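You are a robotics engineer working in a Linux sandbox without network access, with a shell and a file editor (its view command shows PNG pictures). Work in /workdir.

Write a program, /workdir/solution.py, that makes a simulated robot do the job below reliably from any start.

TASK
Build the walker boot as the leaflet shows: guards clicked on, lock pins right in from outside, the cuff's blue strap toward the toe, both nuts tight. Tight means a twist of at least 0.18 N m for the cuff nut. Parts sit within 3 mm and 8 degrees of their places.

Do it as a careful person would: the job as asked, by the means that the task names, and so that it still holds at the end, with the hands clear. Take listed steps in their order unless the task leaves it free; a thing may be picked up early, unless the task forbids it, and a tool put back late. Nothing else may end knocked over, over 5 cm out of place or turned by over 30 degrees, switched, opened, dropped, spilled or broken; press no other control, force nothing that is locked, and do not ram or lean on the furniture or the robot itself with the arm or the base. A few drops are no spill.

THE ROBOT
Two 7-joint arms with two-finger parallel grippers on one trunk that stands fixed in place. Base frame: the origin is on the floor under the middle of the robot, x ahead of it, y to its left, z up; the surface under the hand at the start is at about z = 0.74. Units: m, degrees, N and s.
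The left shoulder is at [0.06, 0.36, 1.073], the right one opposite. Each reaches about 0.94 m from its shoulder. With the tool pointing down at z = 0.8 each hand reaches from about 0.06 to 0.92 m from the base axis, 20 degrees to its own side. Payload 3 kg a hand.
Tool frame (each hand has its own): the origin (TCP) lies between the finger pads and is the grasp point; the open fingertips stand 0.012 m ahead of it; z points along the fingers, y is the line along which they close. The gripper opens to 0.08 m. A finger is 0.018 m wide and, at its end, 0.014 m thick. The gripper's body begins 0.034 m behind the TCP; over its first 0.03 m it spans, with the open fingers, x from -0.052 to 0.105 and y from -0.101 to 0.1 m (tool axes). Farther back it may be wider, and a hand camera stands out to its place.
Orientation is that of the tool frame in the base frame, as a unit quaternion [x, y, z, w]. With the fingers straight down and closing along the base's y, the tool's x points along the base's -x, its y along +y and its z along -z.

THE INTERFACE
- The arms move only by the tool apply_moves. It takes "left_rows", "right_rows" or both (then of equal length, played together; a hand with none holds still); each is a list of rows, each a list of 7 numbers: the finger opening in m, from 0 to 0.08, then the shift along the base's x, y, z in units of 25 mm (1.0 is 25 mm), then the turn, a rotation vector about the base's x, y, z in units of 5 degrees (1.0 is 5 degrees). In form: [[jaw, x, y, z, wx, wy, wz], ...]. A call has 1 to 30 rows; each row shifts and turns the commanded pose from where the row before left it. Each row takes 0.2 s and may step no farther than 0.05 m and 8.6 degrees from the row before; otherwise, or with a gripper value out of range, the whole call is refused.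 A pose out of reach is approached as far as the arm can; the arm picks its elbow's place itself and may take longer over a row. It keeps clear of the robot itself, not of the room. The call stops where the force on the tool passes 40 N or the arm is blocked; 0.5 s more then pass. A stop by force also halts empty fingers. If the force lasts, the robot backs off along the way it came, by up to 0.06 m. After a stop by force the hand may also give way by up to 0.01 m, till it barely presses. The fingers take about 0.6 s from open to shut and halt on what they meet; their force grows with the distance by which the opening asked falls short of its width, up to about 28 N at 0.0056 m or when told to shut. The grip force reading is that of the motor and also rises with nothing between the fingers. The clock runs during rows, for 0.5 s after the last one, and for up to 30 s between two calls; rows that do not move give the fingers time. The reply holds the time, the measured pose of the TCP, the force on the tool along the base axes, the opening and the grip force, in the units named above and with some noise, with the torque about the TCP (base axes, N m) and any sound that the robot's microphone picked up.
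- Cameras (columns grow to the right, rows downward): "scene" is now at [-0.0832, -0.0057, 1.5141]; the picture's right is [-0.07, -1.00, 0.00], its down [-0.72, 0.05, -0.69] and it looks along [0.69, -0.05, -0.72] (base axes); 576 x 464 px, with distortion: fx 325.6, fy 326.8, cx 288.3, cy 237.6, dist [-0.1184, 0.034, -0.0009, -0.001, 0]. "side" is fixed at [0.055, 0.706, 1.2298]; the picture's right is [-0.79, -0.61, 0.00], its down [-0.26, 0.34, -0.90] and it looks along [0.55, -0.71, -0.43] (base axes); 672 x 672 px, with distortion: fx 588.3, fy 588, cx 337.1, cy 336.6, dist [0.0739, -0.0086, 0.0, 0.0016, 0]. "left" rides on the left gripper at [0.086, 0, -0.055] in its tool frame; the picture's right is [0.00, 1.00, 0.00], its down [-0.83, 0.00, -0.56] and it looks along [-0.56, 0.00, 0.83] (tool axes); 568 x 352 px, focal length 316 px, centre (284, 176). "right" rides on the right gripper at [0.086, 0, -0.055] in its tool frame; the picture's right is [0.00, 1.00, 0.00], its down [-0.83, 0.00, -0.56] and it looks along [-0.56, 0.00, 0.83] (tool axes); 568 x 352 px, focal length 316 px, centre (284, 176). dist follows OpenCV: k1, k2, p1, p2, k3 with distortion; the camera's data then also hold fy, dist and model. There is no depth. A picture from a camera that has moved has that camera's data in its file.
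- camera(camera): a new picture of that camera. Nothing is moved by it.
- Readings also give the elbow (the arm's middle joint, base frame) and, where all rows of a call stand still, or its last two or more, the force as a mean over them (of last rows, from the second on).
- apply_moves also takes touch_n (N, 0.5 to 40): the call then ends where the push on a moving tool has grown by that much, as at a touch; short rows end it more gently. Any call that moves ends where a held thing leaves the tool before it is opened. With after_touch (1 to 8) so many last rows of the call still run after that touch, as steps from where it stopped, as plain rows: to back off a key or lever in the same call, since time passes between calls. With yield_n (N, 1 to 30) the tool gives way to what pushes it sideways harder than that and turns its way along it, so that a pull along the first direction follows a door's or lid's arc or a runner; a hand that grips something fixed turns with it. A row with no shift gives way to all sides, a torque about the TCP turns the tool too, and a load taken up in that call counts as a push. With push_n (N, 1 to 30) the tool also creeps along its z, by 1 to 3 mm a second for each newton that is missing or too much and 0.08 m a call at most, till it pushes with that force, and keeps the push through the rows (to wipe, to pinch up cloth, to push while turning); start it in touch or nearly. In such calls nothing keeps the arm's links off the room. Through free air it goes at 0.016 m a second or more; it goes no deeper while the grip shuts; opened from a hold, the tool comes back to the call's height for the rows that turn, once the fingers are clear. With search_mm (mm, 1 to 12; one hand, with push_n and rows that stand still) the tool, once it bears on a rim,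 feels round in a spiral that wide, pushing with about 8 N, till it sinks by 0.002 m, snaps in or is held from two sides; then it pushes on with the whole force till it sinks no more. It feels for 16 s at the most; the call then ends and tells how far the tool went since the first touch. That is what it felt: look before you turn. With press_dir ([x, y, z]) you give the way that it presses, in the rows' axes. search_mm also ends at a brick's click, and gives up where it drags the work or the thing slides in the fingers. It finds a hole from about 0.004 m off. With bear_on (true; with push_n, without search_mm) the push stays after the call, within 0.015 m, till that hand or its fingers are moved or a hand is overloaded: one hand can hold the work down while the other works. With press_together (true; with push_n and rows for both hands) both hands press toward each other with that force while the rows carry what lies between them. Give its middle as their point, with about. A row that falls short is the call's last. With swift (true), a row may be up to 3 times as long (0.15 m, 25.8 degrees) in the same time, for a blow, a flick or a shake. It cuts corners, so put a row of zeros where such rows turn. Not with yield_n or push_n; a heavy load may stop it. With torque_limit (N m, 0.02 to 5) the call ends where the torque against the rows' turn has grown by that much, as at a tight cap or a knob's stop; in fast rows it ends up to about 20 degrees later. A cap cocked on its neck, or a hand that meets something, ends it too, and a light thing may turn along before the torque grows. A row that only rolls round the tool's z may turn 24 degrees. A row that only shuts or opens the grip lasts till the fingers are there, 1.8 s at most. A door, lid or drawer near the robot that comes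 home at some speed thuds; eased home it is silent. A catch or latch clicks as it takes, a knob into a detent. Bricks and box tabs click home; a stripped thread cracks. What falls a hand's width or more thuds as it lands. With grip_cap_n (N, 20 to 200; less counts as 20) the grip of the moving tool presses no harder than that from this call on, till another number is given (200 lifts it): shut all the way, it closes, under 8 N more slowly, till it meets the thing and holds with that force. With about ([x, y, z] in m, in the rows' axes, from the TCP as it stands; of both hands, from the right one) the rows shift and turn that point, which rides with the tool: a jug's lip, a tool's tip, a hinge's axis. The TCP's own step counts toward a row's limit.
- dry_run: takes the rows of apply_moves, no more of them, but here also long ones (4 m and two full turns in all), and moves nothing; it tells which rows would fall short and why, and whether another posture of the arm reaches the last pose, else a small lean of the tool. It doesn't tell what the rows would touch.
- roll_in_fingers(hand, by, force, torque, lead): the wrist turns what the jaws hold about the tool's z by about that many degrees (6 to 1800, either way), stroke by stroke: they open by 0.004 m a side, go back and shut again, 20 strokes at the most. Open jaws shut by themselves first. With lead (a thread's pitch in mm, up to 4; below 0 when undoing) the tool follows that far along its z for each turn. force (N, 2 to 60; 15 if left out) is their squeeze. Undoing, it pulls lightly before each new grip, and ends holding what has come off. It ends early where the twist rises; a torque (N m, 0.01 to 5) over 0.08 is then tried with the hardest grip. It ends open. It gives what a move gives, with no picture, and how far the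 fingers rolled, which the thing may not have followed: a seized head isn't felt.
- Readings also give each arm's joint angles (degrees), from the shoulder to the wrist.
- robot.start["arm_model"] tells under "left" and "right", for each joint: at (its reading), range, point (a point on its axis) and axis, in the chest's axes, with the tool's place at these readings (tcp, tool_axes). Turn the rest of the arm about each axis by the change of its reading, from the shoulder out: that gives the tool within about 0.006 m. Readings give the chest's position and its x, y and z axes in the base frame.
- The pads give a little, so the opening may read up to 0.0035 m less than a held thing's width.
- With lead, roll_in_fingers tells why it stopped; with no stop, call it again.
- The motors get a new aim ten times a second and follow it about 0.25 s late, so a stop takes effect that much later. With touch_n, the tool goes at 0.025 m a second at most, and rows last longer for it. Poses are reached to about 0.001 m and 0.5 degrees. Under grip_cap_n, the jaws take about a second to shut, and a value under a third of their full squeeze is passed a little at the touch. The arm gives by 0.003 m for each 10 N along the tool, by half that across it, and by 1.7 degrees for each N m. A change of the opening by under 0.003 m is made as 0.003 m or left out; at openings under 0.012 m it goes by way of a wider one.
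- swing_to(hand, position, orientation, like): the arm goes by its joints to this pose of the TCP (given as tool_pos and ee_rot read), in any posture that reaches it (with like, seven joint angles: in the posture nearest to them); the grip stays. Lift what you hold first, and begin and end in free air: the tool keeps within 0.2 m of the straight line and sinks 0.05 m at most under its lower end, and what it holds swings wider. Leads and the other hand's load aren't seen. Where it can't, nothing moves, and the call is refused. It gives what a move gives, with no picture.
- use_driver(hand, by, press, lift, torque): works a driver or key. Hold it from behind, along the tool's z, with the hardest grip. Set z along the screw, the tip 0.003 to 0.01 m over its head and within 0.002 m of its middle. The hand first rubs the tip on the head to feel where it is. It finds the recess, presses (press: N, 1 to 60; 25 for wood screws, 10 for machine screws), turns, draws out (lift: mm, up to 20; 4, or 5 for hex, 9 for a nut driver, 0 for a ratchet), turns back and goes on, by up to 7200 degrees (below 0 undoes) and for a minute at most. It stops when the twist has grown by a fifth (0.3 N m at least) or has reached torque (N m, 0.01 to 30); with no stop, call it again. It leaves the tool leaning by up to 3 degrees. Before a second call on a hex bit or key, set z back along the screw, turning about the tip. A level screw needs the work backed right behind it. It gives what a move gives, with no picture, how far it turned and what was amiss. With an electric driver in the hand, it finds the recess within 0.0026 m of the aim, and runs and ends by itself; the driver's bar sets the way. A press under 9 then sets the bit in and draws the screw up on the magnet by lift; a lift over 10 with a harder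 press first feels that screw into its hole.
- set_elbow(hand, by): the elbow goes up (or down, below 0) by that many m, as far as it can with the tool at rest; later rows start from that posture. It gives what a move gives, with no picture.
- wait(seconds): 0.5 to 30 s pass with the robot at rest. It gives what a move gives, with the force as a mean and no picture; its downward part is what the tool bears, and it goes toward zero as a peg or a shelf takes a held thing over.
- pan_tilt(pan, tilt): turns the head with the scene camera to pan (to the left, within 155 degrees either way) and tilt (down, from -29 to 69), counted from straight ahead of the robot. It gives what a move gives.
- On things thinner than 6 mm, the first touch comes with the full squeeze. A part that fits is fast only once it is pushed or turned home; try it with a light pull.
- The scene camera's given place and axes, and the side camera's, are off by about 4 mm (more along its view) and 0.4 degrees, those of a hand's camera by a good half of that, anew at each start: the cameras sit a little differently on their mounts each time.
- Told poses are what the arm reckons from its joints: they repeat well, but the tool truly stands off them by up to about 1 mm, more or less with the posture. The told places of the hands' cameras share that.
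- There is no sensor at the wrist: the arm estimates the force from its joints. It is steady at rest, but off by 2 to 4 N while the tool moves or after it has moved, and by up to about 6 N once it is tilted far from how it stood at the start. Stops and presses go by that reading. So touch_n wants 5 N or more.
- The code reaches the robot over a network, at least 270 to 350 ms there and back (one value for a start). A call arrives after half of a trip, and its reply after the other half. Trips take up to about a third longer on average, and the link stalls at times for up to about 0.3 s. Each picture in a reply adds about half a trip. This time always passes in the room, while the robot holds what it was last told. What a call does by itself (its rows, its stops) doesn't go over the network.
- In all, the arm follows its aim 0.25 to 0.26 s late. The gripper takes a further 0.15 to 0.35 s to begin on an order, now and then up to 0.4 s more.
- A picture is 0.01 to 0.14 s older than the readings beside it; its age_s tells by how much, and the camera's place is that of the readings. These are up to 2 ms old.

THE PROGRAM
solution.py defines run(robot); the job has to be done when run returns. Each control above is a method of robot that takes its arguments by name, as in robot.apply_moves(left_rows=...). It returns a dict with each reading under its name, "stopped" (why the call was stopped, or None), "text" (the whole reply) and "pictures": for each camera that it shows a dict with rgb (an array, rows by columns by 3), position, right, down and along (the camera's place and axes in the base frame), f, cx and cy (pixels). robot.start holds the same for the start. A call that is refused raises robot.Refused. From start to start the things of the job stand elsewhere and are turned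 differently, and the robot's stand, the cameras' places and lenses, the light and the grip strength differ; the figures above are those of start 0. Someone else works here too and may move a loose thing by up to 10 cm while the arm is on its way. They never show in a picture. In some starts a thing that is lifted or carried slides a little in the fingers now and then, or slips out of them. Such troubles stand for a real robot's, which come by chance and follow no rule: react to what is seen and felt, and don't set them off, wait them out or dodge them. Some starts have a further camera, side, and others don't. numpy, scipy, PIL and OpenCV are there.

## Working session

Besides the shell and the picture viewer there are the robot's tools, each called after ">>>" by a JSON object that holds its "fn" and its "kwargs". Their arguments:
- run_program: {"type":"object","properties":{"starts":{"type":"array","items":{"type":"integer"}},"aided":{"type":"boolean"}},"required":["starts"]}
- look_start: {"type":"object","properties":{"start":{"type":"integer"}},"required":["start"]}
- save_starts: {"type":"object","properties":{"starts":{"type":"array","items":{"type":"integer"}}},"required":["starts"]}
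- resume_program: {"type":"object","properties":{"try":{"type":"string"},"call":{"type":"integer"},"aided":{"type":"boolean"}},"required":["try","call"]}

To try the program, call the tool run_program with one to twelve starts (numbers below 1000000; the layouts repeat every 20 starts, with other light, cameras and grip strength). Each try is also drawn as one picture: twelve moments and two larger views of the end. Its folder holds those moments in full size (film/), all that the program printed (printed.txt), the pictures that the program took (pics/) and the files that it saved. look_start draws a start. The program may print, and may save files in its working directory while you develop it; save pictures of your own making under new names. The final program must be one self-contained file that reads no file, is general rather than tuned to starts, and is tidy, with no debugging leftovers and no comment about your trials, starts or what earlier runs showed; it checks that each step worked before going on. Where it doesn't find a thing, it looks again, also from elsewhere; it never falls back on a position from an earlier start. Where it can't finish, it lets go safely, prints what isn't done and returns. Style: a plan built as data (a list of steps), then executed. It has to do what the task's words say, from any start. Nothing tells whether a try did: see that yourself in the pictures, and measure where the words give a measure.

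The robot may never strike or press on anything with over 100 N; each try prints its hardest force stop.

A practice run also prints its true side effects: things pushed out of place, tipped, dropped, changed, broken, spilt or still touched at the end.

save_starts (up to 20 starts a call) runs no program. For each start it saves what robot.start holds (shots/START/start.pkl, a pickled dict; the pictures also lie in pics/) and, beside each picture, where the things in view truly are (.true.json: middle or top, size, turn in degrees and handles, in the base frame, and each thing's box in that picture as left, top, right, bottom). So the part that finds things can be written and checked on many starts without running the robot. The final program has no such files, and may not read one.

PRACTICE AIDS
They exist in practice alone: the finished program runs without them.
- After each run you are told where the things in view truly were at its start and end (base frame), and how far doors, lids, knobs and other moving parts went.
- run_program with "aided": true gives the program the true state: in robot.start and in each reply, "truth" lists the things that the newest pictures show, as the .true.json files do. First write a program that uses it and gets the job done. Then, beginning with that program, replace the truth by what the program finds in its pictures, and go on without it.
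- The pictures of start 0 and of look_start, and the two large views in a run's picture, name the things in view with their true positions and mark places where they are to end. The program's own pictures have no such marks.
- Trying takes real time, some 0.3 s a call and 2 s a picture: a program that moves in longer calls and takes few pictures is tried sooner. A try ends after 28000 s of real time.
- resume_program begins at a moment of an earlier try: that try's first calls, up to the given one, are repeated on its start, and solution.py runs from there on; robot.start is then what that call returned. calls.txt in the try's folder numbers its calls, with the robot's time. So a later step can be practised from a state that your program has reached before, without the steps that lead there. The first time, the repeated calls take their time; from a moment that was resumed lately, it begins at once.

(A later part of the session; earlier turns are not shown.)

```bash
cd /workdir && cat src/g_parts.py src/h_bench.py
```

```text
# ---------------------------------------------------------------- the parts

@dataclass(eq=False)
class Grip:
    """A way to hold a part: the tool's pose in the part's frame."""
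    pose: np.ndarray
    width: float
    cost: float = 0.0
    spare: float = 12.0  # how much wider the fingers open to come around it
    short: float = 0.0  # how far short of its seat the part has to be let go


@dataclass(eq=False)
class Kind:
    name: str
    shape: Shape
    grips: list = ()
    twins: list = (pose(),)  # turns that leave it as it was
    rest: np.ndarray = field(default_factory=pose)  # how it lies on its board
    yaws: tuple = tuple(range(0, 360, 6))


@dataclass(eq=False)
class Part:
    kind: Kind
    pose: np.ndarray
    seat: np.ndarray = None  # its pose in the sole's frame, once it is on the boot
    lost: bool = False  # whether it has to be looked for


def pinches(tip, closing, width, tilts=(0, -12, 12, -24, 24), cost=0.0, **options):
    """Grips from above, with the camera on either side, whose fingertips reach down to `tip`."""
    grips = []
    for tilt in tilts:
        for sign in SIDES:
            tool = frame((0, 0, 0), sign * np.asarray(closing), -Z) @ turn(Y, tilt)
            tool[:3, 3] = tip - TIP * tool[:3, 2] + Z * PAD * abs(tool[2, 0])
            grips.append(Grip(tool, width, cost + abs(tilt) / 12, **options))
    return grips


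def wall_pinches(inner, outer, height, angles, **options):
    """Grips on a round wall; `angles` gives each place's angle and cost."""
    return [grip for angle, cost in angles for out in [turn(Z, angle)[:3, 0]]
            for grip in pinches(out * (inner + outer) / 2 + Z * height, out, outer - inner, cost=cost, **options)]


def bar_grips():
    """Grips across an upright that lies with its x up; they lean toward the stud, and so point down once it stands."""
    return [Grip(frame((3, 0, 116), sign * Y, turn(Y, -tilt)[:3, :3] @ -X), 31.8, abs(tilt - 40) / 20)
            for tilt in (0, 10, 20, 30, 40, 50) for sign in SIDES]


def pin_grips():
    grips = []
    for tilt in (0, 15, 25, 35, 45):
        for sign in SIDES:
            tool = frame((0, 0, 0), sign * Y, turn(Y, -tilt)[:3, :3] @ -Z)
            reach = np.abs(tool[:3, [0, 2]]) @ [PAD, TIP]
            tool[:3, 3] = -1.5 - reach[0], 0, reach[2] - 7.5
            grips.append(Grip(tool, 18.0, abs(tilt - 25) / 15))
    return grips


HALF_TURN = [pose(), turn(Z, 180)]
SOLE = Kind("sole", sole_shape())
BOARD_KIND = Kind("board", board_shape(), yaws=tuple(range(0, 90, 3)))
LEAFLET = Kind("leaflet", leaflet_shape(), yaws=tuple(range(-130, -50, 3)))
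LONG_WEDGE = Kind("long wedge", wedge_shape("blue", -36.8, -61.8, True), pinches((0, -50, 1), X, 56))
MIDDLE_WEDGE = Kind("middle wedge", wedge_shape("green", -27.9, -47, True),
                    pinches((0, -8, 1.5), X, 56, (0,), short=7.5) + pinches((0, -8, 6.5), X, 56, (0,), 4, spare=4))
SHORT_WEDGE = Kind("short wedge", wedge_shape("yellow", -23.9, -42, False), pinches((0, -6, 2.5), X, 56))
CUSHION = Kind("cushion", cushion_shape(), pinches((0, 0, 2), X, 56), HALF_TURN, yaws=tuple(range(0, 180, 6)))
HEEL_GUARD = Kind("heel guard", guard_shape(51.9, 18, 39.9, 1), wall_pinches(39.8, 51.9, 29, [(90, 0)], tilts=(0,), short=4.5))
TOE_GUARD = Kind("toe guard", guard_shape(57.9, 11.8, 25.9, -1), wall_pinches(45.8, 57.9, 13, [(270, 0)]))
UPRIGHT = Kind("upright", upright_shape(), bar_grips(), HALF_TURN, shift(z=16) @ turn(Y, -90))
PIN = Kind("lock pin", pin_shape(), pin_grips(), [turn(X, a) for a in range(-30, 31, 5)], shift(z=9))
CUFF = Kind("cuff", cuff_shape(), wall_pinches(42, 49.9, 24, [(90, 0), (60, 0.5), (120, 0.5)])
            + wall_pinches(44, 49.9, 16, [(270, 0.3), (245, 0.8), (295, 0.8)]))
NUT = Kind("nut", nut_shape(), [g for a in range(0, 180, 30) for g in pinches((0, 0, 6), turn(Z, a)[:3, 0], 25, (0,))],
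           [turn(Z, a) for a in range(0, 360, 30)], yaws=(0,))
REST = Kind("upright's rest", Shape([Prism(rectangle(-10, 0, 12, 52), z - 7, z + 7, "wood") for z in (22, 137)]))
STOCK = [(LONG_WEDGE, 1, -1), (MIDDLE_WEDGE, 1, -1), (SHORT_WEDGE, 1, -1), (CUSHION, 1, -1), (HEEL_GUARD, 1, -1),
         (TOE_GUARD, 1, -1), (CUFF, 1, 1), (UPRIGHT, 2, 1), (NUT, 2, 1), (PIN, 2, 1)]


# ---------------------------------------------------------------- the workbench

STANDING = (10, 10, 0.01, 0.001, 0.001, 10)  # how far the pose of a thing on the table may be off
FLAT = (10, 10, 0.1, 0.02, 0.02, 10)
HELD = (2, 0.2, 2, 0.4, 4, 0.4)
SLIDES = [(drop, swing) for drop in (0, 5, 10) for swing in (0, -6, 6, -13, 13)]
LYING = (10, 10, 3, 3, 3, 10)  # likewise a part that may lie partly on a board
CAMERA = (0.4, 0.4, 0.4, 0.06, 0.06, 0.06)  # likewise a hand's camera, once its mount is known
MOUNT = (3, 3, 3, 0.4, 0.4, 0.4)
SOLE_SIGHTS = ((330, 0, -8), (260, -45, 0), (290, -90, 5), (290, -10, 22, -8), (260, 25, 5, 20), (190, -10, -5))
BOARD_SIGHTS = (((20, 0, 0), 420, 0, 18), ((-20, 30, 0), 420, 0, 5, -20), ((40, 30, 0), 420, 0, 10, 20))
SWEEP = [(x, y) for x in (430, 620, 780) for y in (-540, -270, 0, 270, 540)]
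ARM_GAP = 100.0  # how far the arms are kept apart
AREA = (280, 880, -720, 720)  # where things are looked for


class Bench:
    """What is known of the things on the table, and how the hands move among them."""

    def __init__(self, robot):
        self.robot = robot
        self.left, self.right = self.hands = Hand(robot, "left", 1), Hand(robot, "right", -1)
        self.sole, self.parts, self.boards, self.rests = None, [], [], []

    def other(self, hand):
        return self.right if hand is self.left else self.left

    def pose_of(self, part):
        for hand in self.hands:
            if hand.load is part:
                return hand.pose @ hand.hold
        return part.pose if part.seat is None else self.sole.pose @ part.seat

    def solids(self, *without):
        return [(p.kind.shape, self.pose_of(p)) for p in self.parts if p not in without]

    def cloud(self, *without):
        solids = self.solids(*without) + [(p.kind.shape, p.pose) for p in self.boards + self.rests]
        return np.vstack([np.zeros((0, 3))] + [apply(T, shape.cloud) for shape, T in solids])

    def boot(self):
        return [self.sole] + [p for p in self.parts if p.seat is not None]

    # ---- moving

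    def travel(self, hand, target, joints=None, right_of_way=True):
        """Takes a hand up, across at the lowest free height, and down to the target."""
        arm, other = hand.arm, self.other(hand)
        if joints is None:
            (joints,), (strain,) = arm.solve([target])
            if np.isinf(strain):
                raise Trouble(f"a pose is out of the {hand.name} hand's reach")
        count = 2 + int(max(gap(hand.aim, target)[0] / 25, np.abs(joints - hand.joints).max() / 5))
        shares = np.linspace(0, 1, count)[:, None]
        postures = hand.joints + (joints - hand.joints) * shares
        if right_of_way and not other.load:
            obstacle = other.arm.body(other.joints)
            if min(apart(arm.body(q), obstacle) for q in postures[::-2]) < ARM_GAP:
                self.park(other)
        cloud = np.vstack([self.cloud(hand.load), apply(other.pose, hand_shape(round(other.width), True).skin)])
        tree = cKDTree(cloud)
        carried = apply(hand.hold, hand.load.kind.shape.cloud[::5]) if hand.load else np.zeros((1, 3))
        across = arm.forward(postures)[0]
        across[0], across[-1] = hand.aim, target
        across[:, :3, 3] = hand.aim[:3, 3] + (target - hand.aim)[:3, 3] * shares

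        def free(T):
            points = apply(T, carried)
            return min(*hand_gaps(T, hand.width, cloud), tree.query(points)[0].min(), points[:, 2].min() - TABLE) > 20

        for height in np.arange(TABLE + 40, TABLE + 420, 15):
            across[:, 2, 3] = np.maximum(across[:, 2, 3], height)
            if all(free(T) for T in across):
                break
        else:
            raise Trouble(f"the {hand.name} hand finds no free way")
        path = []
        for T in across:
            path += line(path[-1] if path else hand.aim, T, 30, 6)
        log(f"  travel {hand.name} h {height - TABLE:.0f} rows {len(path)} to {target[:3, 3].round()}")  #DBG
        stop = hand.follow(path)
        if stop:
            raise Trouble(f"the {hand.name} hand was stopped: {stop}")
        hand.swing(across[-1], arm.solve(across[-1:], joints)[0][0])
        if gap(hand.aim, target)[0] > 0.1:
            hand.go(target, 25)

    def park(self, hand):
        self.travel(hand, shift(380, hand.side * 430, TABLE + 330) @ DOWN, right_of_way=False)

    def view_from(self, hand, point, distance, yaw, lean, roll=0.0):
        """A picture of the point, or None if the hand can't get there. Angles are mirrored for the right hand."""
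        target = hand.sight(point, distance, hand.side * yaw, lean, hand.side * roll)
        (joints,), (strain,) = hand.arm.solve([target])
        if strain > 3 or min(hand_gaps(target, 80, self.cloud(hand.load))) < 30:
            return None
        self.travel(hand, target, joints)
        return hand.look()

    def watch(self, hand, tools):
        """Brings the other hand's camera to where it best sees what `hand` holds in the first of these poses."""
        other, shape = self.other(hand), hand.load.kind.shape
        body, T = hand_shape(round(hand.width), True), tools[0] @ hand.hold
        point = apply(T, shape.middle)
        point[2] = (point[2] + apply(tools[-1] @ hand.hold, shape.points)[:, 2].min()) / 2
        cloud = np.vstack([self.cloud()] + [apply(tool, body.skin[::3]) for tool in tools])
        sights = [other.sight(point, distance, other.side * yaw, lean)
                  for distance in (240, 290, 340, 400) for yaw in (0, -25, -50, -75, -100) for lean in (0, -15, -30)]
        bodies = [hand.arm.body(q) for q in hand.arm.solve(tools, hand.joints)[0]]
        best = 0.0, None, None
        for sight, joints, strain in zip(sights, *other.arm.solve(sights)):
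            if (strain < 2 and other.side * (sight[1, 3] - tools[0][1, 3]) > 0 and min(hand_gaps(sight, other.width, cloud)) > 35
                    and min(apart(other.arm.body(joints), b) for b in bodies) > ARM_GAP + 10):
                eye = (sight @ other.told_mount)[:3, 3]
                seen = apply(T, shape.points[shape.seen_from(apply(inv(T), eye))])
                for blocker, U in self.solids(hand.load) + [(body, tools[0])]:
                    seen = seen[~blocker.hides(apply(inv(U), seen), apply(inv(U), eye))]
                baseline = np.linalg.norm(np.cross(unit(eye - point), unit((tools[0] @ hand.told_mount)[:3, 3] - point)))
                worth = len(seen) * baseline / np.linalg.norm(eye - point) / (1 + strain)
                best = max(best, (worth, sight, joints), key=lambda b: b[0])
        if best[1] is not None:
            self.travel(other, *best[1:], right_of_way=False)
        return best[1] is not None

    def look(self, hand):
        view, other = hand.look(), self.other(hand)
        view.hands.append((hand_shape(round(other.width), True), other.pose))
        return view

    def scene(self):
        return View(self.robot.camera(camera="scene")["pictures"]["scene"])

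    # ---- finding things

    def spot(self, kind, view, views, area=AREA, level=TABLE + BOARD, sigma=LYING):
        """The best mark and pose of a new thing of this kind: searched for in one view, then fitted to all."""
        shape, known = kind.shape, self.solids()
        corners = view.footprint(level)
        area = np.clip(np.column_stack([corners.min(0), corners.max(0)]), *np.reshape(area, (2, 2)).T[..., None])
        best = 0.0, None
        if (area[:, 1] - area[:, 0]).min() > 20:
            for score, T in search(shape, raised(kind.rest, level), view, area.ravel(), kind.yaws, 3, known):
                match = Match.free(shape, T, sigma)
                fit([match], views, known, (4, 3, 2, 2))
                mark = match.share() * np.sqrt(colour_share(shape, match.pose, views, known))
                log(f"     {kind.name} search {score:.2f} share {match.share():.2f} mark {mark:.2f} {fmt(match.pose)}")  #DBG
                best = max(best, (mark, match.pose), key=lambda b: b[0])
        return best

    def sweep(self, around):
        """Pictures of the table around a place, and then of all of it, each with the hand that took it."""
        places = [around[:2]] * 2 + sorted(SWEEP, key=lambda place: np.linalg.norm(place - around[:2]))
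        for k, place in enumerate(places):
            sights = ((330, 0, 10), (330, -30, 0), (380, 0, -12))
            for hand in sorted((h for h in self.hands if not h.load), key=lambda h: -h.side * place[1]):
                view = next(filter(None, (self.view_from(hand, np.r_[place, TABLE], *s) for s in sights[k == 1:])), None)
                if view:
                    yield hand, view
                    break

    def examine(self, hand, kind, T):
        """The mark and the pose of a thing as seen from close by."""
        sights = ((210, 0, 5), (230, -50, 0), (230, 35, 0), (260, 0, -15), (260, -70, -10), (300, 0, 15))
        point = apply(T, kind.shape.middle)
        views = list(islice(filter(None, (self.view_from(hand, point, *s) for s in sights)), 2))
        if not views:
            return 0.0, T
        match = self.refit(Part(kind, T), views, LYING, (12, 8, 5, 3, 2, 2))
        mark = match.share() * np.sqrt(colour_share(kind.shape, match.pose, views, self.solids()))
        log(f"  examine {kind.name} {mark:.2f} {fmt(match.pose)}")  #DBG
        show('examine', views, [(kind.shape, match.pose)])  #DBG
        return mark, match.pose

    def find(self, part):
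        """Looks for a part that is not where it was."""
        self.parts.remove(part)
        try:
            for hand, view in self.sweep(part.pose[:3, 3]):
                mark, T = self.spot(part.kind, view, [view])
                if mark > 0.35:
                    mark, T = self.examine(hand, part.kind, T)
                    if mark > 0.55:
                        part.pose, part.lost = T, False
                        return
            raise Trouble(f"the {part.kind.name} is nowhere to be seen")
        finally:
            self.parts.append(part)

    def refit(self, part, views, sigma=LYING, reaches=(7, 5, 3, 2, 2)):
        match = Match.free(part.kind.shape, part.pose, sigma)
        fit([match], views, self.solids(part), reaches, {view: Slack(CAMERA) for view in views})
        return match

    def survey(self):
        """Finds the large things, measures how the cameras sit on the hands, and then finds the parts."""
        for hand in self.hands:
            self.park(hand)
        scene = self.scene()
        self.sole = Part(SOLE, self.spot(SOLE, scene, [scene], level=TABLE, sigma=STANDING)[1])
        self.parts.append(self.sole)
        for hand in self.hands:
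            area = (*AREA[:2], *sorted((self.sole.pose[1, 3] + hand.side * 130, hand.side * 700)))
            self.boards.append(Part(BOARD_KIND, self.spot(BOARD_KIND, scene, [scene], area, TABLE, STANDING)[1]))
        leaflet = Part(LEAFLET, self.spot(LEAFLET, scene, [scene], (550, 1150, -400, 400), TABLE, STANDING)[1])
        self.parts.append(leaflet)
        near, wide = {}, {}
        for hand, board in zip(self.hands, self.boards):
            near[hand] = [v for s in SOLE_SIGHTS if (v := self.view_from(hand, apply(self.sole.pose, BED * Z), *s))]
            wide[hand] = [v for offset, *s in BOARD_SIGHTS
                          if (v := self.view_from(hand, board.pose[:3, 3] + np.multiply(offset, (1, hand.side, 1)), *s))]
            hand.white = np.median([view.white for view in near[hand] + wide[hand]], 0)
            for view in near[hand] + wide[hand]:
                view.white = hand.white
            self.park(hand)
        self.calibrate({hand: near[hand] + wide[hand] for hand in self.hands})
        for hand, board in zip(self.hands, self.boards):
            board.pose = self.refit(board, wide[hand], FLAT, (12, 8, 4, 2)).pose
        for kind, count, hand in STOCK:
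            hand = self.left if hand > 0 else self.right
            x, y = self.boards[self.hands.index(hand)].pose[:2, 3]
            for _ in range(count):
                for view in wide[hand]:
                    mark, T = self.spot(kind, view, wide[hand], (x - 220, x + 250, y - 240, y + 240))
                    if mark > 0.5:
                        self.parts.append(Part(kind, T))
                        break
        self.rests = [Part(REST, p.pose @ (turn(Z, 180) if p.pose[2, 0] < 0 else pose())) for p in self.parts if p.kind is UPRIGHT]
        for p in self.parts: log(p.kind.name, fmt(p.pose), apply(p.pose, p.kind.shape.middle).round(1))  #DBG
        show('survey', [scene] + wide[self.left][:1] + wide[self.right][:1], self.solids() + [(p.kind.shape, p.pose) for p in self.rests + self.boards])  #DBG

    def calibrate(self, views):
        """Fits the sole and both cameras' mounts to pictures from several sides."""
        mounts = {hand: Slack(MOUNT) for hand in self.hands}
        cameras = {view: mounts[hand] for hand in self.hands for view in views[hand]}
        match = Match.free(SOLE.shape, self.sole.pose, FLAT)
        fit([match], list(cameras), [], (14, 10, 6, 4, 3, 2, 2), cameras)
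        self.sole.pose = match.pose
        for hand in self.hands:
            hand.mount_error = mounts[hand].motion()
            log('mount', hand.name, mounts[hand].value, [round(match.share(v), 2) for v in views[hand]])  #DBG
            for view in views[hand]:
                view.pose = view.told @ hand.mount_error

    def confirm(self, part, views):
        """Corrects a loose part's pose from close pictures."""
        match = self.refit(part, views)
        log(f"  confirm {part.kind.name} {[round(match.share(v), 2) for v in views]} {fmt(match.pose)} moved {np.round(gap(part.pose, match.pose), 1)}")  #DBG
        if match.share(views[-1]) < 0.4:
            show('lost', views[-1:], [(part.kind.shape, match.pose)])  #DBG
            part.lost = True
            raise Trouble(f"the {part.kind.name} is not where it was")
        part.pose = match.pose

    def measure(self, hand, views, tag=''):
        """Fits the boot, and the part in the hand, to the pictures; the part may have slid in the fingers."""
        record(self, tag, hand.name, views)  #DBG
        shape, T = hand.load.kind.shape, self.pose_of(hand.load)
        slack = Slack(FLAT, shift(*apply(self.sole.pose, (0, 40, BED))))
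        boot = [Match(p.kind.shape, self.pose_of(p), slack) for p in self.boot()]
        cameras = {view: Slack(CAMERA) for view in views[1:]}
        fit(boot, views, [(shape, T)], (8, 5, 3, 2), cameras)
        for view, camera in cameras.items():
            view.pose, camera.value = view.pose @ camera.motion(), np.zeros(6)
        blockers = [(m.shape, m.pose) for m in boot]
        pads = hand.pose @ shift(z=TIP / 2)
        fall = pads[:3, :3].T @ -Z * [1, 0, 1]
        trials = []
        for drop, swing in SLIDES:
            trials.append(Match(shape, T, Slack(HELD, pads, np.r_[fall * drop, 0, swing, 0])))
            fit(trials[-1:], views, blockers, (7, 4, 2))
            log('     trial', drop, swing, trials[-1].slack.value, [round(trials[-1].share(v), 2) for v in views])  #DBG
            if min(trials[-1].share(view) for view in views) > 0.62:
                break
        held = max(trials, key=Match.share)
        fit(boot + [held], views, [], (2, 2), cameras)
        log(f"  measure boot {[round(boot[0].share(v), 2) for v in views]} {slack.value[[0, 1, 5]]} held {[round(held.share(v), 2) for v in views]} {held.slack.value} n {len(trials)}")  #DBG
        show(tag, views, [(m.shape, m.pose) for m in [held] + boot], cameras)  #DBG
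        self.sole.pose, hand.hold = boot[0].pose, inv(hand.pose) @ held.pose
```

```bash
cd /workdir && cat src/i_build.py src/j_plan.py dev_head.py m3.py m4.py t7.py t8.py t9.py mkcore.sh
```

```text
# ---------------------------------------------------------------- picking and placing

@dataclass(eq=False)
class Choice:
    """Who takes which part how, and the pose in which it is to arrive."""
    cost: float
    hand: Hand
    part: Part
    grip: Grip
    twin: np.ndarray
    pick_joints: np.ndarray
    place_joints: np.ndarray


@dataclass
class Step:
    """One part to put on the boot. `way` leads out of its seat; it begins to engage at `rim` and waits at `hover`."""
    name: str
    kind: Kind
    seat: np.ndarray
    method: object
    rim: float
    hover: float
    way: np.ndarray = field(default_factory=lambda: Z)


class Builder(Bench):

    def do(self, step):
        for attempt in range(4):
            try:
                hand, seat = self.fetch(step)
                self.present(hand, step, seat)
                step.method(self, hand, step, seat)
                return True
            except Trouble as trouble:
                log('!! TROUBLE', trouble)  #DBG
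                if 'not where' not in str(trouble): raise  #DBG
        return False

    def fetch(self, step):
        parts = [p for p in self.parts if p.kind is step.kind and p.seat is None]
        for part in parts:
            if part.lost:
                self.find(part)
        choice = self.choose(parts, self.sole.pose @ step.seat, self.sole.pose[:3, :3] @ step.way * step.hover)
        self.pick(choice)
        return choice.hand, step.seat @ choice.twin

    def present(self, hand, step, seat):
        hover = self.tool_for(hand, shift(*step.way * step.hover) @ seat)
        self.travel(hand, hover)
        self.watch(hand, [hover, self.tool_for(hand, seat)])
        self.measure(hand, self.both_views(hand), 'hover')

    def both_views(self, hand):
        return [self.look(hand), self.look(self.other(hand))]

    def step_back(self, hand):
        hand.jaw = 80.0
        hand.go(backed(hand.aim, 40))

    def push(self, hand, target, force):
        """Presses toward the target, till the push has grown by that force."""
        hand.move(target, 1.2, touch_n=force)

    def lay(self, hand, step, seat):
        part = hand.load
        if hand.grip.short:
            hand.go(self.tool_for(hand, raised(seat, 15)), 8)
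            hand.go(self.tool_for(hand, raised(seat, hand.grip.short)), 2)
        else:
            self.feel_in(hand, seat, step.way, step.rim, 3.5)
        self.release(hand, seat, 3)
        self.step_back(hand)
        self.inspect(hand, part, self.both_views(hand))

    def click_on(self, hand, step, seat):
        part = hand.load
        self.feel_in(hand, seat, step.way, step.rim, 3.5)
        self.release(hand, seat, 3)
        self.step_back(hand)
        self.inspect(hand, part, self.both_views(hand))
        x, y = PEGS[int(seat[1, 3] < 0)]
        top = BED + part.kind.shape.points[:, 2].max()
        hand.set_jaw(2 * x - 14.4)
        tools = [self.sole.pose @ frame((0, y, top + TIP), side * X, -Z) for side in SIDES]
        postures, strains = hand.arm.solve(tools)
        tool = tools[strains.argmin()]
        self.travel(hand, raised(tool, 20), postures[strains.argmin()])
        hand.go(raised(tool, 9), 6)
        self.push(hand, raised(tool, -14), 28)
        log('  above', (hand.pose - tool)[2, 3].round(1))  #DBG
        hand.go(raised(tool, 20), 6)
        self.step_back(hand)
        self.inspect(hand, part, self.both_views(hand))

    def slot_in(self, hand, step, seat):
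        part = hand.load
        self.feel_in(hand, seat, step.way, step.rim, 3.5)
        hand.move(self.tool_for(hand, raised(seat, 4)), 3, touch_n=20)
        log('   short', self.short_of(hand, seat))  #DBG
        self.push(hand, self.tool_for(hand, raised(seat, -5)), 12)
        log('   short', self.short_of(hand, seat))  #DBG
        self.release(hand, seat, 10)
        self.step_back(hand)
        self.inspect(hand, part, self.both_views(hand))

    def back_up(self, hand, side):
        """Sets the shut fingertips against the outside of a tower, or against the pin in it."""
        pinned = any(p.kind is PIN and p.seat[0, 3] * side > 0 for p in self.boot()[1:])
        spot = np.array([side * (TOWER_X + TOWER_WIDTH / 2 + (PIN_HEAD if pinned else 0)), TOWER_Y, PIN_Z])
        tools = []
        for tilt in (25, 35, 45):
            for sign in SIDES:
                tool = frame(spot, sign * Y, turn(Y, side * tilt)[:3, :3] @ -Z)
                tools.append(self.sole.pose @ tool @ shift(np.sign(tool[0, 0]) * side * PAD, 0, -TIP))
        outward = self.sole.pose[:3, 0] * side
        postures, strains = hand.arm.solve(tools)
        cloud, other = self.cloud(), self.other(hand)
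        costs = [strain + crowding([tool], 0, cloud) for tool, strain in zip(tools, strains)]
        best = int(np.argmin(costs))
        log('  back', np.round(costs, 2), [apart(hand.arm.body(q), other.arm.body(other.joints)).round() for q in postures])  #DBG
        hand.jaw = 0.0
        self.travel(hand, shift(*outward * 20) @ tools[best], postures[best], right_of_way=False)
        hand.go(tools[best], 4)
        return outward

    def pin_in(self, hand, step, seat):
        part, other = hand.load, self.other(hand)
        outward = self.back_up(other, -step.way[0])
        self.measure(hand, [self.look(hand)], 'backed')
        self.feel_in(hand, seat, step.way, step.rim, 6)
        for d in (12, 8, 5, 3, 1, -1, -3, -5, -7, -9, -11, -13, -15):
            hand.move(self.tool_for(hand, shift(*step.way * d) @ seat), 1.2)
            log('  d', d, self.short_of(hand, seat), hand.force, sounds(hand.reply))
            if np.linalg.norm(hand.force) > 24: break
        hand.move(self.tool_for(hand, seat), 2)
        self.release(hand, seat, 6)
        other.go(shift(*outward * 25) @ other.aim, 8)
        self.step_back(hand)
        self.inspect(hand, part, [self.look(hand)])

    def hang_on(self, hand, step, seat):
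        part = hand.load
        hand.go(self.tool_for(hand, raised(seat, 26)), 6)
        self.measure(hand, self.both_views(hand), 'low')
        self.feel_in(hand, seat, step.way, step.rim, 5)
        self.push(hand, self.tool_for(hand, raised(seat, -3)), 12)
        log('   short', self.short_of(hand, seat))  #DBG
        self.release(hand, seat, 8)
        self.step_back(hand)
        self.inspect(hand, part, self.both_views(hand))

    def screw_on(self, hand, step, seat):
        part = hand.load
        hand.go(self.tool_for(hand, raised(seat, 17)), 4)
        self.push(hand, self.tool_for(hand, raised(seat, 9)), 12)
        log('   short', self.short_of(hand, seat))  #DBG
        for k in range(4):
            hand.read(self.robot.roll_in_fingers(hand=hand.name, by=1800, lead=1.0, torque=0.25))
            log(self.short_of(hand, seat), hand.width, {k: v for k, v in hand.reply.items() if 'left_' not in k and 'right_' not in k and 'chest' not in k and k != 'text'})
            if k == 0: log(hand.reply['text'])
            hand.aim = hand.pose
            show('screw', self.both_views(hand)[1:], [])
            if k == 1: break

    def choose(self, parts, goal, entry, hands=None):
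        """The easiest free way to bring one of the parts to the goal, which it enters from `entry`."""
        kind = parts[0].kind
        ways = [(grip, twin) for grip in kind.grips for twin in kind.twins]
        choices = []
        for hand in hands or self.hands:
            places, place_strain = hand.arm.solve([goal @ twin @ grip.pose for grip, twin in ways])
            for part in parts:
                picks, pick_strain = hand.arm.solve([part.pose @ grip.pose for grip in kind.grips])
                for k, (grip, twin) in enumerate(ways):
                    g = k // len(kind.twins)
                    cost = grip.cost + pick_strain[g] + place_strain[k]
                    if cost < 8:
                        choices.append(Choice(cost, hand, part, grip, twin, picks[g], places[k]))
        best, penalties = None, {}
        clouds = {part: self.cloud(part) for part in parts}
        for c in sorted(choices, key=lambda c: c.cost):
            if best and c.cost > best.cost:
                break
            cloud, grip = clouds[c.part], c.grip
            if (c.part, grip) not in penalties:
                pick = c.part.pose @ grip.pose
                own = hand_gaps(pick, 0, apply(c.part.pose, kind.shape.cloud))[1]
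                penalties[c.part, grip] = crowding([backed(pick, d) for d in (0, 15, 40, 100)] + [raised(pick, 40)],
                                                   grip.width + grip.spare, cloud) + (np.inf if own < 2 else 0)
            c.cost += penalties[c.part, grip]
            if np.isfinite(c.cost):
                place = shift(*unit(entry) * grip.short) @ goal @ c.twin @ grip.pose
                way = [shift(*entry * s) @ place for s in (0, 0.33, 0.67, 1)]
                way += [raised(way[-1], h) for h in (30, 60, 100)] + [backed(place, d) for d in (20, 45)]
                c.cost += crowding(way, grip.width + 2, cloud)
            if np.isfinite(c.cost) and (best is None or c.cost < best.cost):
                best = c
        if best: log(f"  choose {kind.name}: {best.hand.name} grip {kind.grips.index(best.grip)} twin {untwist(best.twin)[3:]} cost {best.cost:.2f} of {len(choices)} q {best.pick_joints.round()} {best.place_joints.round()}")  #DBG
        return best

    def pick(self, choice):
        hand, part, grip = choice.hand, choice.part, choice.grip
        hand.jaw = 80.0
        self.travel(hand, backed(part.pose @ grip.pose, 100) @ shift(y=25), choice.pick_joints)
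        views = [hand.look()]
        self.confirm(part, views)
        hand.go(backed(part.pose @ grip.pose, 40))
        views.append(hand.look())
        self.confirm(part, views)
        show('pick', views[-1:], [(part.kind.shape, part.pose)])  #DBG
        hand.set_jaw(grip.width + grip.spare)
        target = part.pose @ grip.pose
        hand.go(backed(target, 20))
        hand.move(target, 4, touch_n=12)
        hand.set_jaw(0)
        if not grip.width - (12 if part.kind is CUSHION else 5) < hand.width < grip.width + 3:
            raise Trouble(f"the {part.kind.name} was not gripped")
        hand.load, hand.hold, hand.grip = part, inv(grip.pose), grip
        hand.go(raised(hand.aim, 30), 8)

    def tool_for(self, hand, seat):
        return self.sole.pose @ seat @ inv(hand.hold)

    def short_of(self, hand, seat):
        """How the held part stands from its seat, in the sole's frame."""
        return (inv(self.sole.pose) @ hand.pose @ hand.hold - seat)[:3, 3]

    def feel_in(self, hand, seat, way, rim, preload=3.0):
        """Brings the held part to bear on the rim that lies `rim` short of its seat, and circles till it sinks in."""
        def short():
            log('   short', self.short_of(hand, seat))  #DBG
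            return self.short_of(hand, seat) @ way
        across = frame((0, 0, 0), Y, way)[:3, :2]
        hand.go(self.tool_for(hand, shift(*way * (rim + 4)) @ seat), 8)
        inside = shift(*way * (rim - preload)) @ seat
        hand.move(self.tool_for(hand, inside), 1.2, touch_n=20)
        for radius in (0.6, 1.1, 1.6, 2.1, 2.6):
            if short() < rim - preload + 1.5:
                return True
            offsets = circle(0, 0, radius, int(6 + 6 * radius)) @ across.T
            hand.follow([self.tool_for(hand, shift(*offset) @ inside) for offset in (*offsets, offsets[0])])
        return short() < rim - preload + 1.5

    def release(self, hand, seat, spare=5.0):
        part = hand.load
        hand.set_jaw(max(hand.width, hand.grip.width) + spare)
        hand.load, part.seat = None, seat
        hand.go(backed(hand.aim, 15), 5)
        hand.go(backed(hand.aim, 30))

    def inspect(self, hand, part, views):
        """How a part on the boot stands from its seat."""
        slack = Slack(FLAT, shift(*apply(self.sole.pose, (0, 40, BED))))
        boot = [Match(p.kind.shape, self.pose_of(p), slack) for p in self.boot() if p is not part]
        match = Match.free(part.kind.shape, self.pose_of(part), (3, 3, 3, 3, 3, 3))
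        cameras = {view: Slack(CAMERA) for view in views}
        fit(boot + [match], views, [], (8, 5, 3, 2, 2), cameras)
        self.sole.pose = boot[0].pose
        off = untwist(inv(self.pose_of(part)) @ match.pose)
        log(f"  inspect {part.kind.name} off {off} share {match.share():.2f} sole {boot[0].share():.2f} {slack.value}")  #DBG
        show('inspect', views, [(m.shape, m.pose) for m in [match] + boot], cameras)  #DBG
        return off


def crowding(tools, opening, cloud):
    """A penalty for how close a hand comes to things in these poses; infinite if it would touch."""
    fingers, body = np.min([hand_gaps(tool, opening, cloud) for tool in tools], 0)
    return np.inf if fingers < -1 or body < 4 else max(0.0, 18 - body) / 10


# ---------------------------------------------------------------- the plan

PLAN = [
    Step("long wedge", LONG_WEDGE, shift(0, 94, BED), Builder.lay, 3.5, 35),
    Step("cushion", CUSHION, shift(0, -49, BED), Builder.lay, 3.5, 35),
    Step("middle wedge", MIDDLE_WEDGE, shift(0, 94, BED + 11), Builder.lay, 3.5, 35),
    Step("short wedge", SHORT_WEDGE, shift(0, 94, BED + 22), Builder.lay, 3.5, 30),
    Step("heel guard", HEEL_GUARD, shift(0, HEEL_Y, BED), Builder.click_on, 8, 25),
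    Step("toe guard", TOE_GUARD, shift(0, TOE_Y, BED), Builder.click_on, 8, 25),
    *(Step("upright", UPRIGHT, shift(side * TOWER_X, TOWER_Y, BED), Builder.slot_in, 38, 52) for side in (1, -1)),
    *(Step("lock pin", PIN, shift(side * (TOWER_X + TOWER_WIDTH / 2), TOWER_Y, PIN_Z) @ turn(Z, 90 + 90 * side),
           Builder.pin_in, 22, 34, side * X) for side in (-1, 1)),
    Step("cuff", CUFF, shift(0, TOWER_Y, 148), Builder.hang_on, 18, 68),
    *(Step("nut", NUT, shift(side * TOWER_X, TOWER_Y, 193), Builder.screw_on, 13, 26) for side in (1, -1)),
]
import pickle as _pk, time as _tm, re as _re, os as _os
np.set_printoptions(precision=2, suppress=True, linewidth=200)
_LOG = None
_T0 = _tm.time()
_SHOTS = []
def log(*a):
    global _LOG
    if _LOG is None: _LOG = open('o.txt', 'w')
    print(*a, file=_LOG, flush=True)
def sounds(reply):
    t = reply.get('text', '')
    return ' | '.join(l.strip() for l in t.split('\n') if _re.search('sound|click|thud|crack|heard|micro|slid|left the', l, _re.I))
def show(tag, views, items, cameras=None):
    """saves pictures with the shapes' edges on them"""
    _os.makedirs('dbg', exist_ok=True)
    for v in views:
        cam = v.pose @ cameras[v].motion() if cameras and v in cameras else v.pose
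        im = cv2.resize((255 * (v.rgb[..., ::-1] / 255.) ** 0.8).astype(np.uint8), None, fx=2, fy=2, interpolation=cv2.INTER_CUBIC)
        for k, (shape, T) in enumerate(items):
            i = shape.seen_from(apply(inv(T), cam[:3, 3]))
            w = apply(T, shape.points[i]); w = w[v.shows(w, cam, [x for j, x in enumerate(items) if j != k])]
            for u in v.pixels(apply(inv(cam), w)):
                cv2.circle(im, tuple(np.round(((u + .5) * 2 - .5) * 8).astype(int)), 6, [(0, 255, 0), (255, 0, 255), (0, 200, 255), (255, 255, 0)][k % 4], -1, cv2.LINE_AA, 3)
        if v.size[0] == 568: im = cv2.rotate(im, cv2.ROTATE_180)
        n = len(_SHOTS); _SHOTS.append(tag)
        cv2.putText(im, f'{n} {tag}', (5, im.shape[0] - 8), 0, 0.8, (0, 0, 255), 2)
        cv2.imwrite(f'dbg/{n:03d}.jpg', im); log(f'   [dbg {n} {tag}]')
def dump(name, x):
    _pk.dump(x, open(name + '.pkl', 'wb'))
def fmt(T):
    return f'({T[0,3]:.1f},{T[1,3]:.1f},{T[2,3]:.1f}) yaw {heading(T[:3,0]):.1f} tilt {angle_between(T[:3,2], Z):.1f}'


class Spy:
    """counts calls and their real time"""
    def __init__(s, robot): s._r = robot; s.start = robot.start; s.n = 0; s.t = 0; s.Refused = robot.Refused; s.truth = None; s.time = 0
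    def __getattr__(s, name):
        f = getattr(s._r, name)
        def g(**k):
            t = _tm.time()
            try: r = f(**k)
            finally: s.t += _tm.time() - t; s.n += 1
            if r.get('truth'): s.truth = r['truth']
            s.time = r.get('time_s', s.time)
            return r
        return g
def _kinds(): return {v.name: v for v in globals().values() if isinstance(v, Kind)}
class _P(_pk.Pickler):
    def persistent_id(s, o):
        if isinstance(o, Kind): return o.name
        if isinstance(o, Spy): return '@robot'
        if isinstance(o, Grip): return next((('@grip', k.name, k.grips.index(o)) for k in _kinds().values() if o in k.grips), '@none')
def _save(b, path, extra):
    st = dict(b.__dict__); st['hands'] = [h.__dict__ | {'arm': h.arm.__dict__, 'reply': None} for h in b.hands]; st.pop('left'); st.pop('right')
    st['_extra'] = extra
    f = open(path, 'wb'); p = _P(f)
    def view(v):
        hands = [(round(2 * (sh.prisms[0].outline[0, 0] + 1)), len(sh.prisms) > 2, T) for sh, T in v.hands]
        return dict, ((('@view', 1), *{k: x for k, x in v.__dict__.items() if k not in ('image', '_likeness', 'hands')}.items(), ('hands', hands)),)
    p.dispatch_table = {Part: lambda o: (dict, ((('@part', id(o)), *o.__dict__.items()),)), View: view}
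    p.dump((st, getattr(b.robot, 'n', 0))); f.close()
def checkpoint(b, name):
    log(f'## checkpoint {name} call {b.robot.n} sim {b.robot.time:.0f} real {_tm.time() - _T0:.0f} in calls {b.robot.t:.0f}')
    _save(b, f'state_{name}.pkl', None)
def record(b, tag, *extra):
    if isinstance(b.robot, Spy):
        _os.makedirs('rec', exist_ok=True); _save(b, f'rec/{len(_SHOTS):03d}_{tag}.pkl', list(extra))
def restore(robot, path):
    class U(_pk.Unpickler):
        def persistent_load(s, n): return robot if n == '@robot' else None if n == '@none' else _kinds()[n[1]].grips[min(n[2], len(_kinds()[n[1]].grips) - 1)] if isinstance(n, tuple) else _kinds()[n]
    st, robot.n = U(open(path, 'rb')).load(); seen = {}
    def fix(o):
        if isinstance(o, dict) and '@part' in o:
            if o['@part'] not in seen: seen[o['@part']] = Part(**{k: fix(v) for k, v in o.items() if k != '@part'})
            return seen[o['@part']]
        if isinstance(o, dict) and '@view' in o:
            v = View.__new__(View); v.__dict__ = dict(o); v._likeness = {}; v.hands = [(hand_shape(w, whole), T) for w, whole, T in o['hands']]
            v.image = cv2.GaussianBlur(np.sqrt(v.rgb.astype(np.float32) * 128), (0, 0), 0.55)
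            return v
        if isinstance(o, dict): return {k: fix(v) for k, v in o.items()}
        if isinstance(o, list): return [fix(v) for v in o]
        return o
    st = fix(st); b = Builder.__new__(Builder); b.__dict__ = {}; hands = []
    for d in st.pop('hands'):
        h = Hand.__new__(Hand); h.__dict__ = d; a = Arm.__new__(Arm); a.__dict__ = d['arm']; h.arm = a; hands.append(h)
    b.__dict__ = st; b.left, b.right = b.hands = tuple(hands)
    return b



def run(robot):
    robot = Spy(robot)
    b = restore(robot, '/workdir/runs/026_start0/state_8.pkl')
    for k, step in list(enumerate(PLAN))[8:]:
        checkpoint(b, k)
        log('==', step.name)
        b.do(step)
    checkpoint(b, k + 1)
    for h in b.hands: b.park(h)


def run(robot):
    robot = Spy(robot)
    good = restore(robot, '/workdir/runs/028_start0/rec/006_pin.pkl').sole.pose
    b = restore(robot, '/workdir/runs/027_start0/state_9.pkl')
    b.sole.pose = good
    L, R = b.hands
    pin = [p for p in b.parts if p.kind is PIN][0]
    for k in range(3):
        show('t%d' % robot.time, [b.look(L)], [])
        robot.wait(seconds=3)
    L.go(backed(L.aim, 30))
    oR = b.back_up(R, 1); oL = b.back_up(L, -1)
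    show('t%d' % robot.time, b.both_views(L), [])
    for k in range(16):
        for h, o in ((L, oL), (R, oR)): h.next = shift(*-1.2 * o) @ h.aim
        r = robot.apply_moves(left_rows=L.rows([L.next]), right_rows=R.rows([R.next]))
        for h in b.hands: h.read(r); h.aim = h.next
        log(k, [(h.force, (h.pose - h.aim)[:3, 3]) for h in b.hands], sounds(r), r['stopped'])
        if abs(L.force[1]) > 30: break
    show('t%d' % robot.time, b.both_views(L), [])
    r = robot.apply_moves(left_rows=L.rows(line(L.aim, shift(*oL * 30) @ L.aim, 3, 5)), right_rows=R.rows(line(R.aim, shift(*oR * 30) @ R.aim, 3, 5)))
    L.aim, R.aim = shift(*oL * 30) @ L.aim, shift(*oR * 30) @ R.aim
    for h in b.hands: h.read(r)
    L.jaw = R.jaw = 80
    b.park(R)
    views = [b.view_from(L, apply(b.sole.pose, (-60, 78, 50)), *s) for s in ((260, -40, -10), (200, -90, -40))]
    views = [v for v in views if v]
    b.inspect(L, pin, views); b.inspect(L, pin, views)
    record(b, 'pin', views)
import sys
exec(open('core.py').read())
log = print
class R: pass
b = restore(R(), sys.argv[1]); step = PLAN[int(sys.argv[2])]
parts=[p for p in b.parts if p.kind is step.kind and p.seat is None]
goal=b.sole.pose@step.seat
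for part in parts:
  for gi,grip in enumerate(step.kind.grips):
    pick=part.pose@grip.pose
    gaps=[(p.kind.name, np.round(np.min([hand_gaps(backed(pick,d),grip.width+grip.spare,apply(b.pose_of(p),p.kind.shape.cloud)) for d in (0,15,40,100)],0))) for p in b.parts+b.boards+b.rests if p is not part]
    print(gi,[round(h.arm.solve([pick])[1][0],1) for h in b.hands], [[round(h.arm.solve([goal@t@grip.pose])[1][0],1) for t in (step.kind.twins[:2] if len(step.kind.twins)<3 else step.kind.twins[6:7])] for h in b.hands], [(n,*g) for n,g in gaps if g[0]<0 or g[1]<8],
       [np.round(hand_gaps(goal@t@grip.pose,grip.width+2,b.cloud(part))) for t in (step.kind.twins[:2] if len(step.kind.twins)<3 else step.kind.twins[6:7])])
import sys
exec(open('core.py').read())
log = print
class R: pass
b = restore(R(), 'runs/027_start0/state_9.pkl')
def fake(h):
    def follow(poses, **o):
        gaps=[]
        for T in poses:
            g=[(round(min(hand_gaps(T,h.width,apply(U,s.cloud)))),p.kind.name) for p,(s,U) in zip(b.parts,b.solids())]; gaps.append(min(g))
        print(h.name, gaps[:10]); h.aim=h.pose=poses[-1]
    h.follow=follow; h.swing=lambda *a:None
L,Rr=b.hands
for h in b.hands: fake(h); print(h.name, h.pose.round(2), h.joints)
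b.park(Rr); L.go(backed(L.aim,30)); b.park(L)
import sys
exec(open('core.py').read())
log = print
class R: pass
b = restore(R(), 'runs/027_start0/rec/001_hover.pkl'); v=b._extra[1][0]
b2 = restore(R(), 'runs/028_start0/rec/006_pin.pkl'); vs=b2._extra[0]
def crop(v,c,w,k): return cv2.resize(cv2.getRectSubPix(v.rgb[::-1,::-1,::-1].copy(),w,c),None,fx=k,fy=k,interpolation=cv2.INTER_CUBIC)
cv2.imwrite('v/a.png',np.hstack([crop(v,(291,105),(100,160),5),crop(vs[0],(310,295),(80,80),10),crop(vs[2],(385,282),(64,80),10)]))
import json,glob
print([t for t in json.load(open(glob.glob('shots/0/**/*scene.true.json',recursive=True)[0])) if 'pin' in str(t)][:1])
#!/bin/sh
cd /workdir
cat src/a_*.py dev_head.py src/[b-z]_*.py > core.py
```

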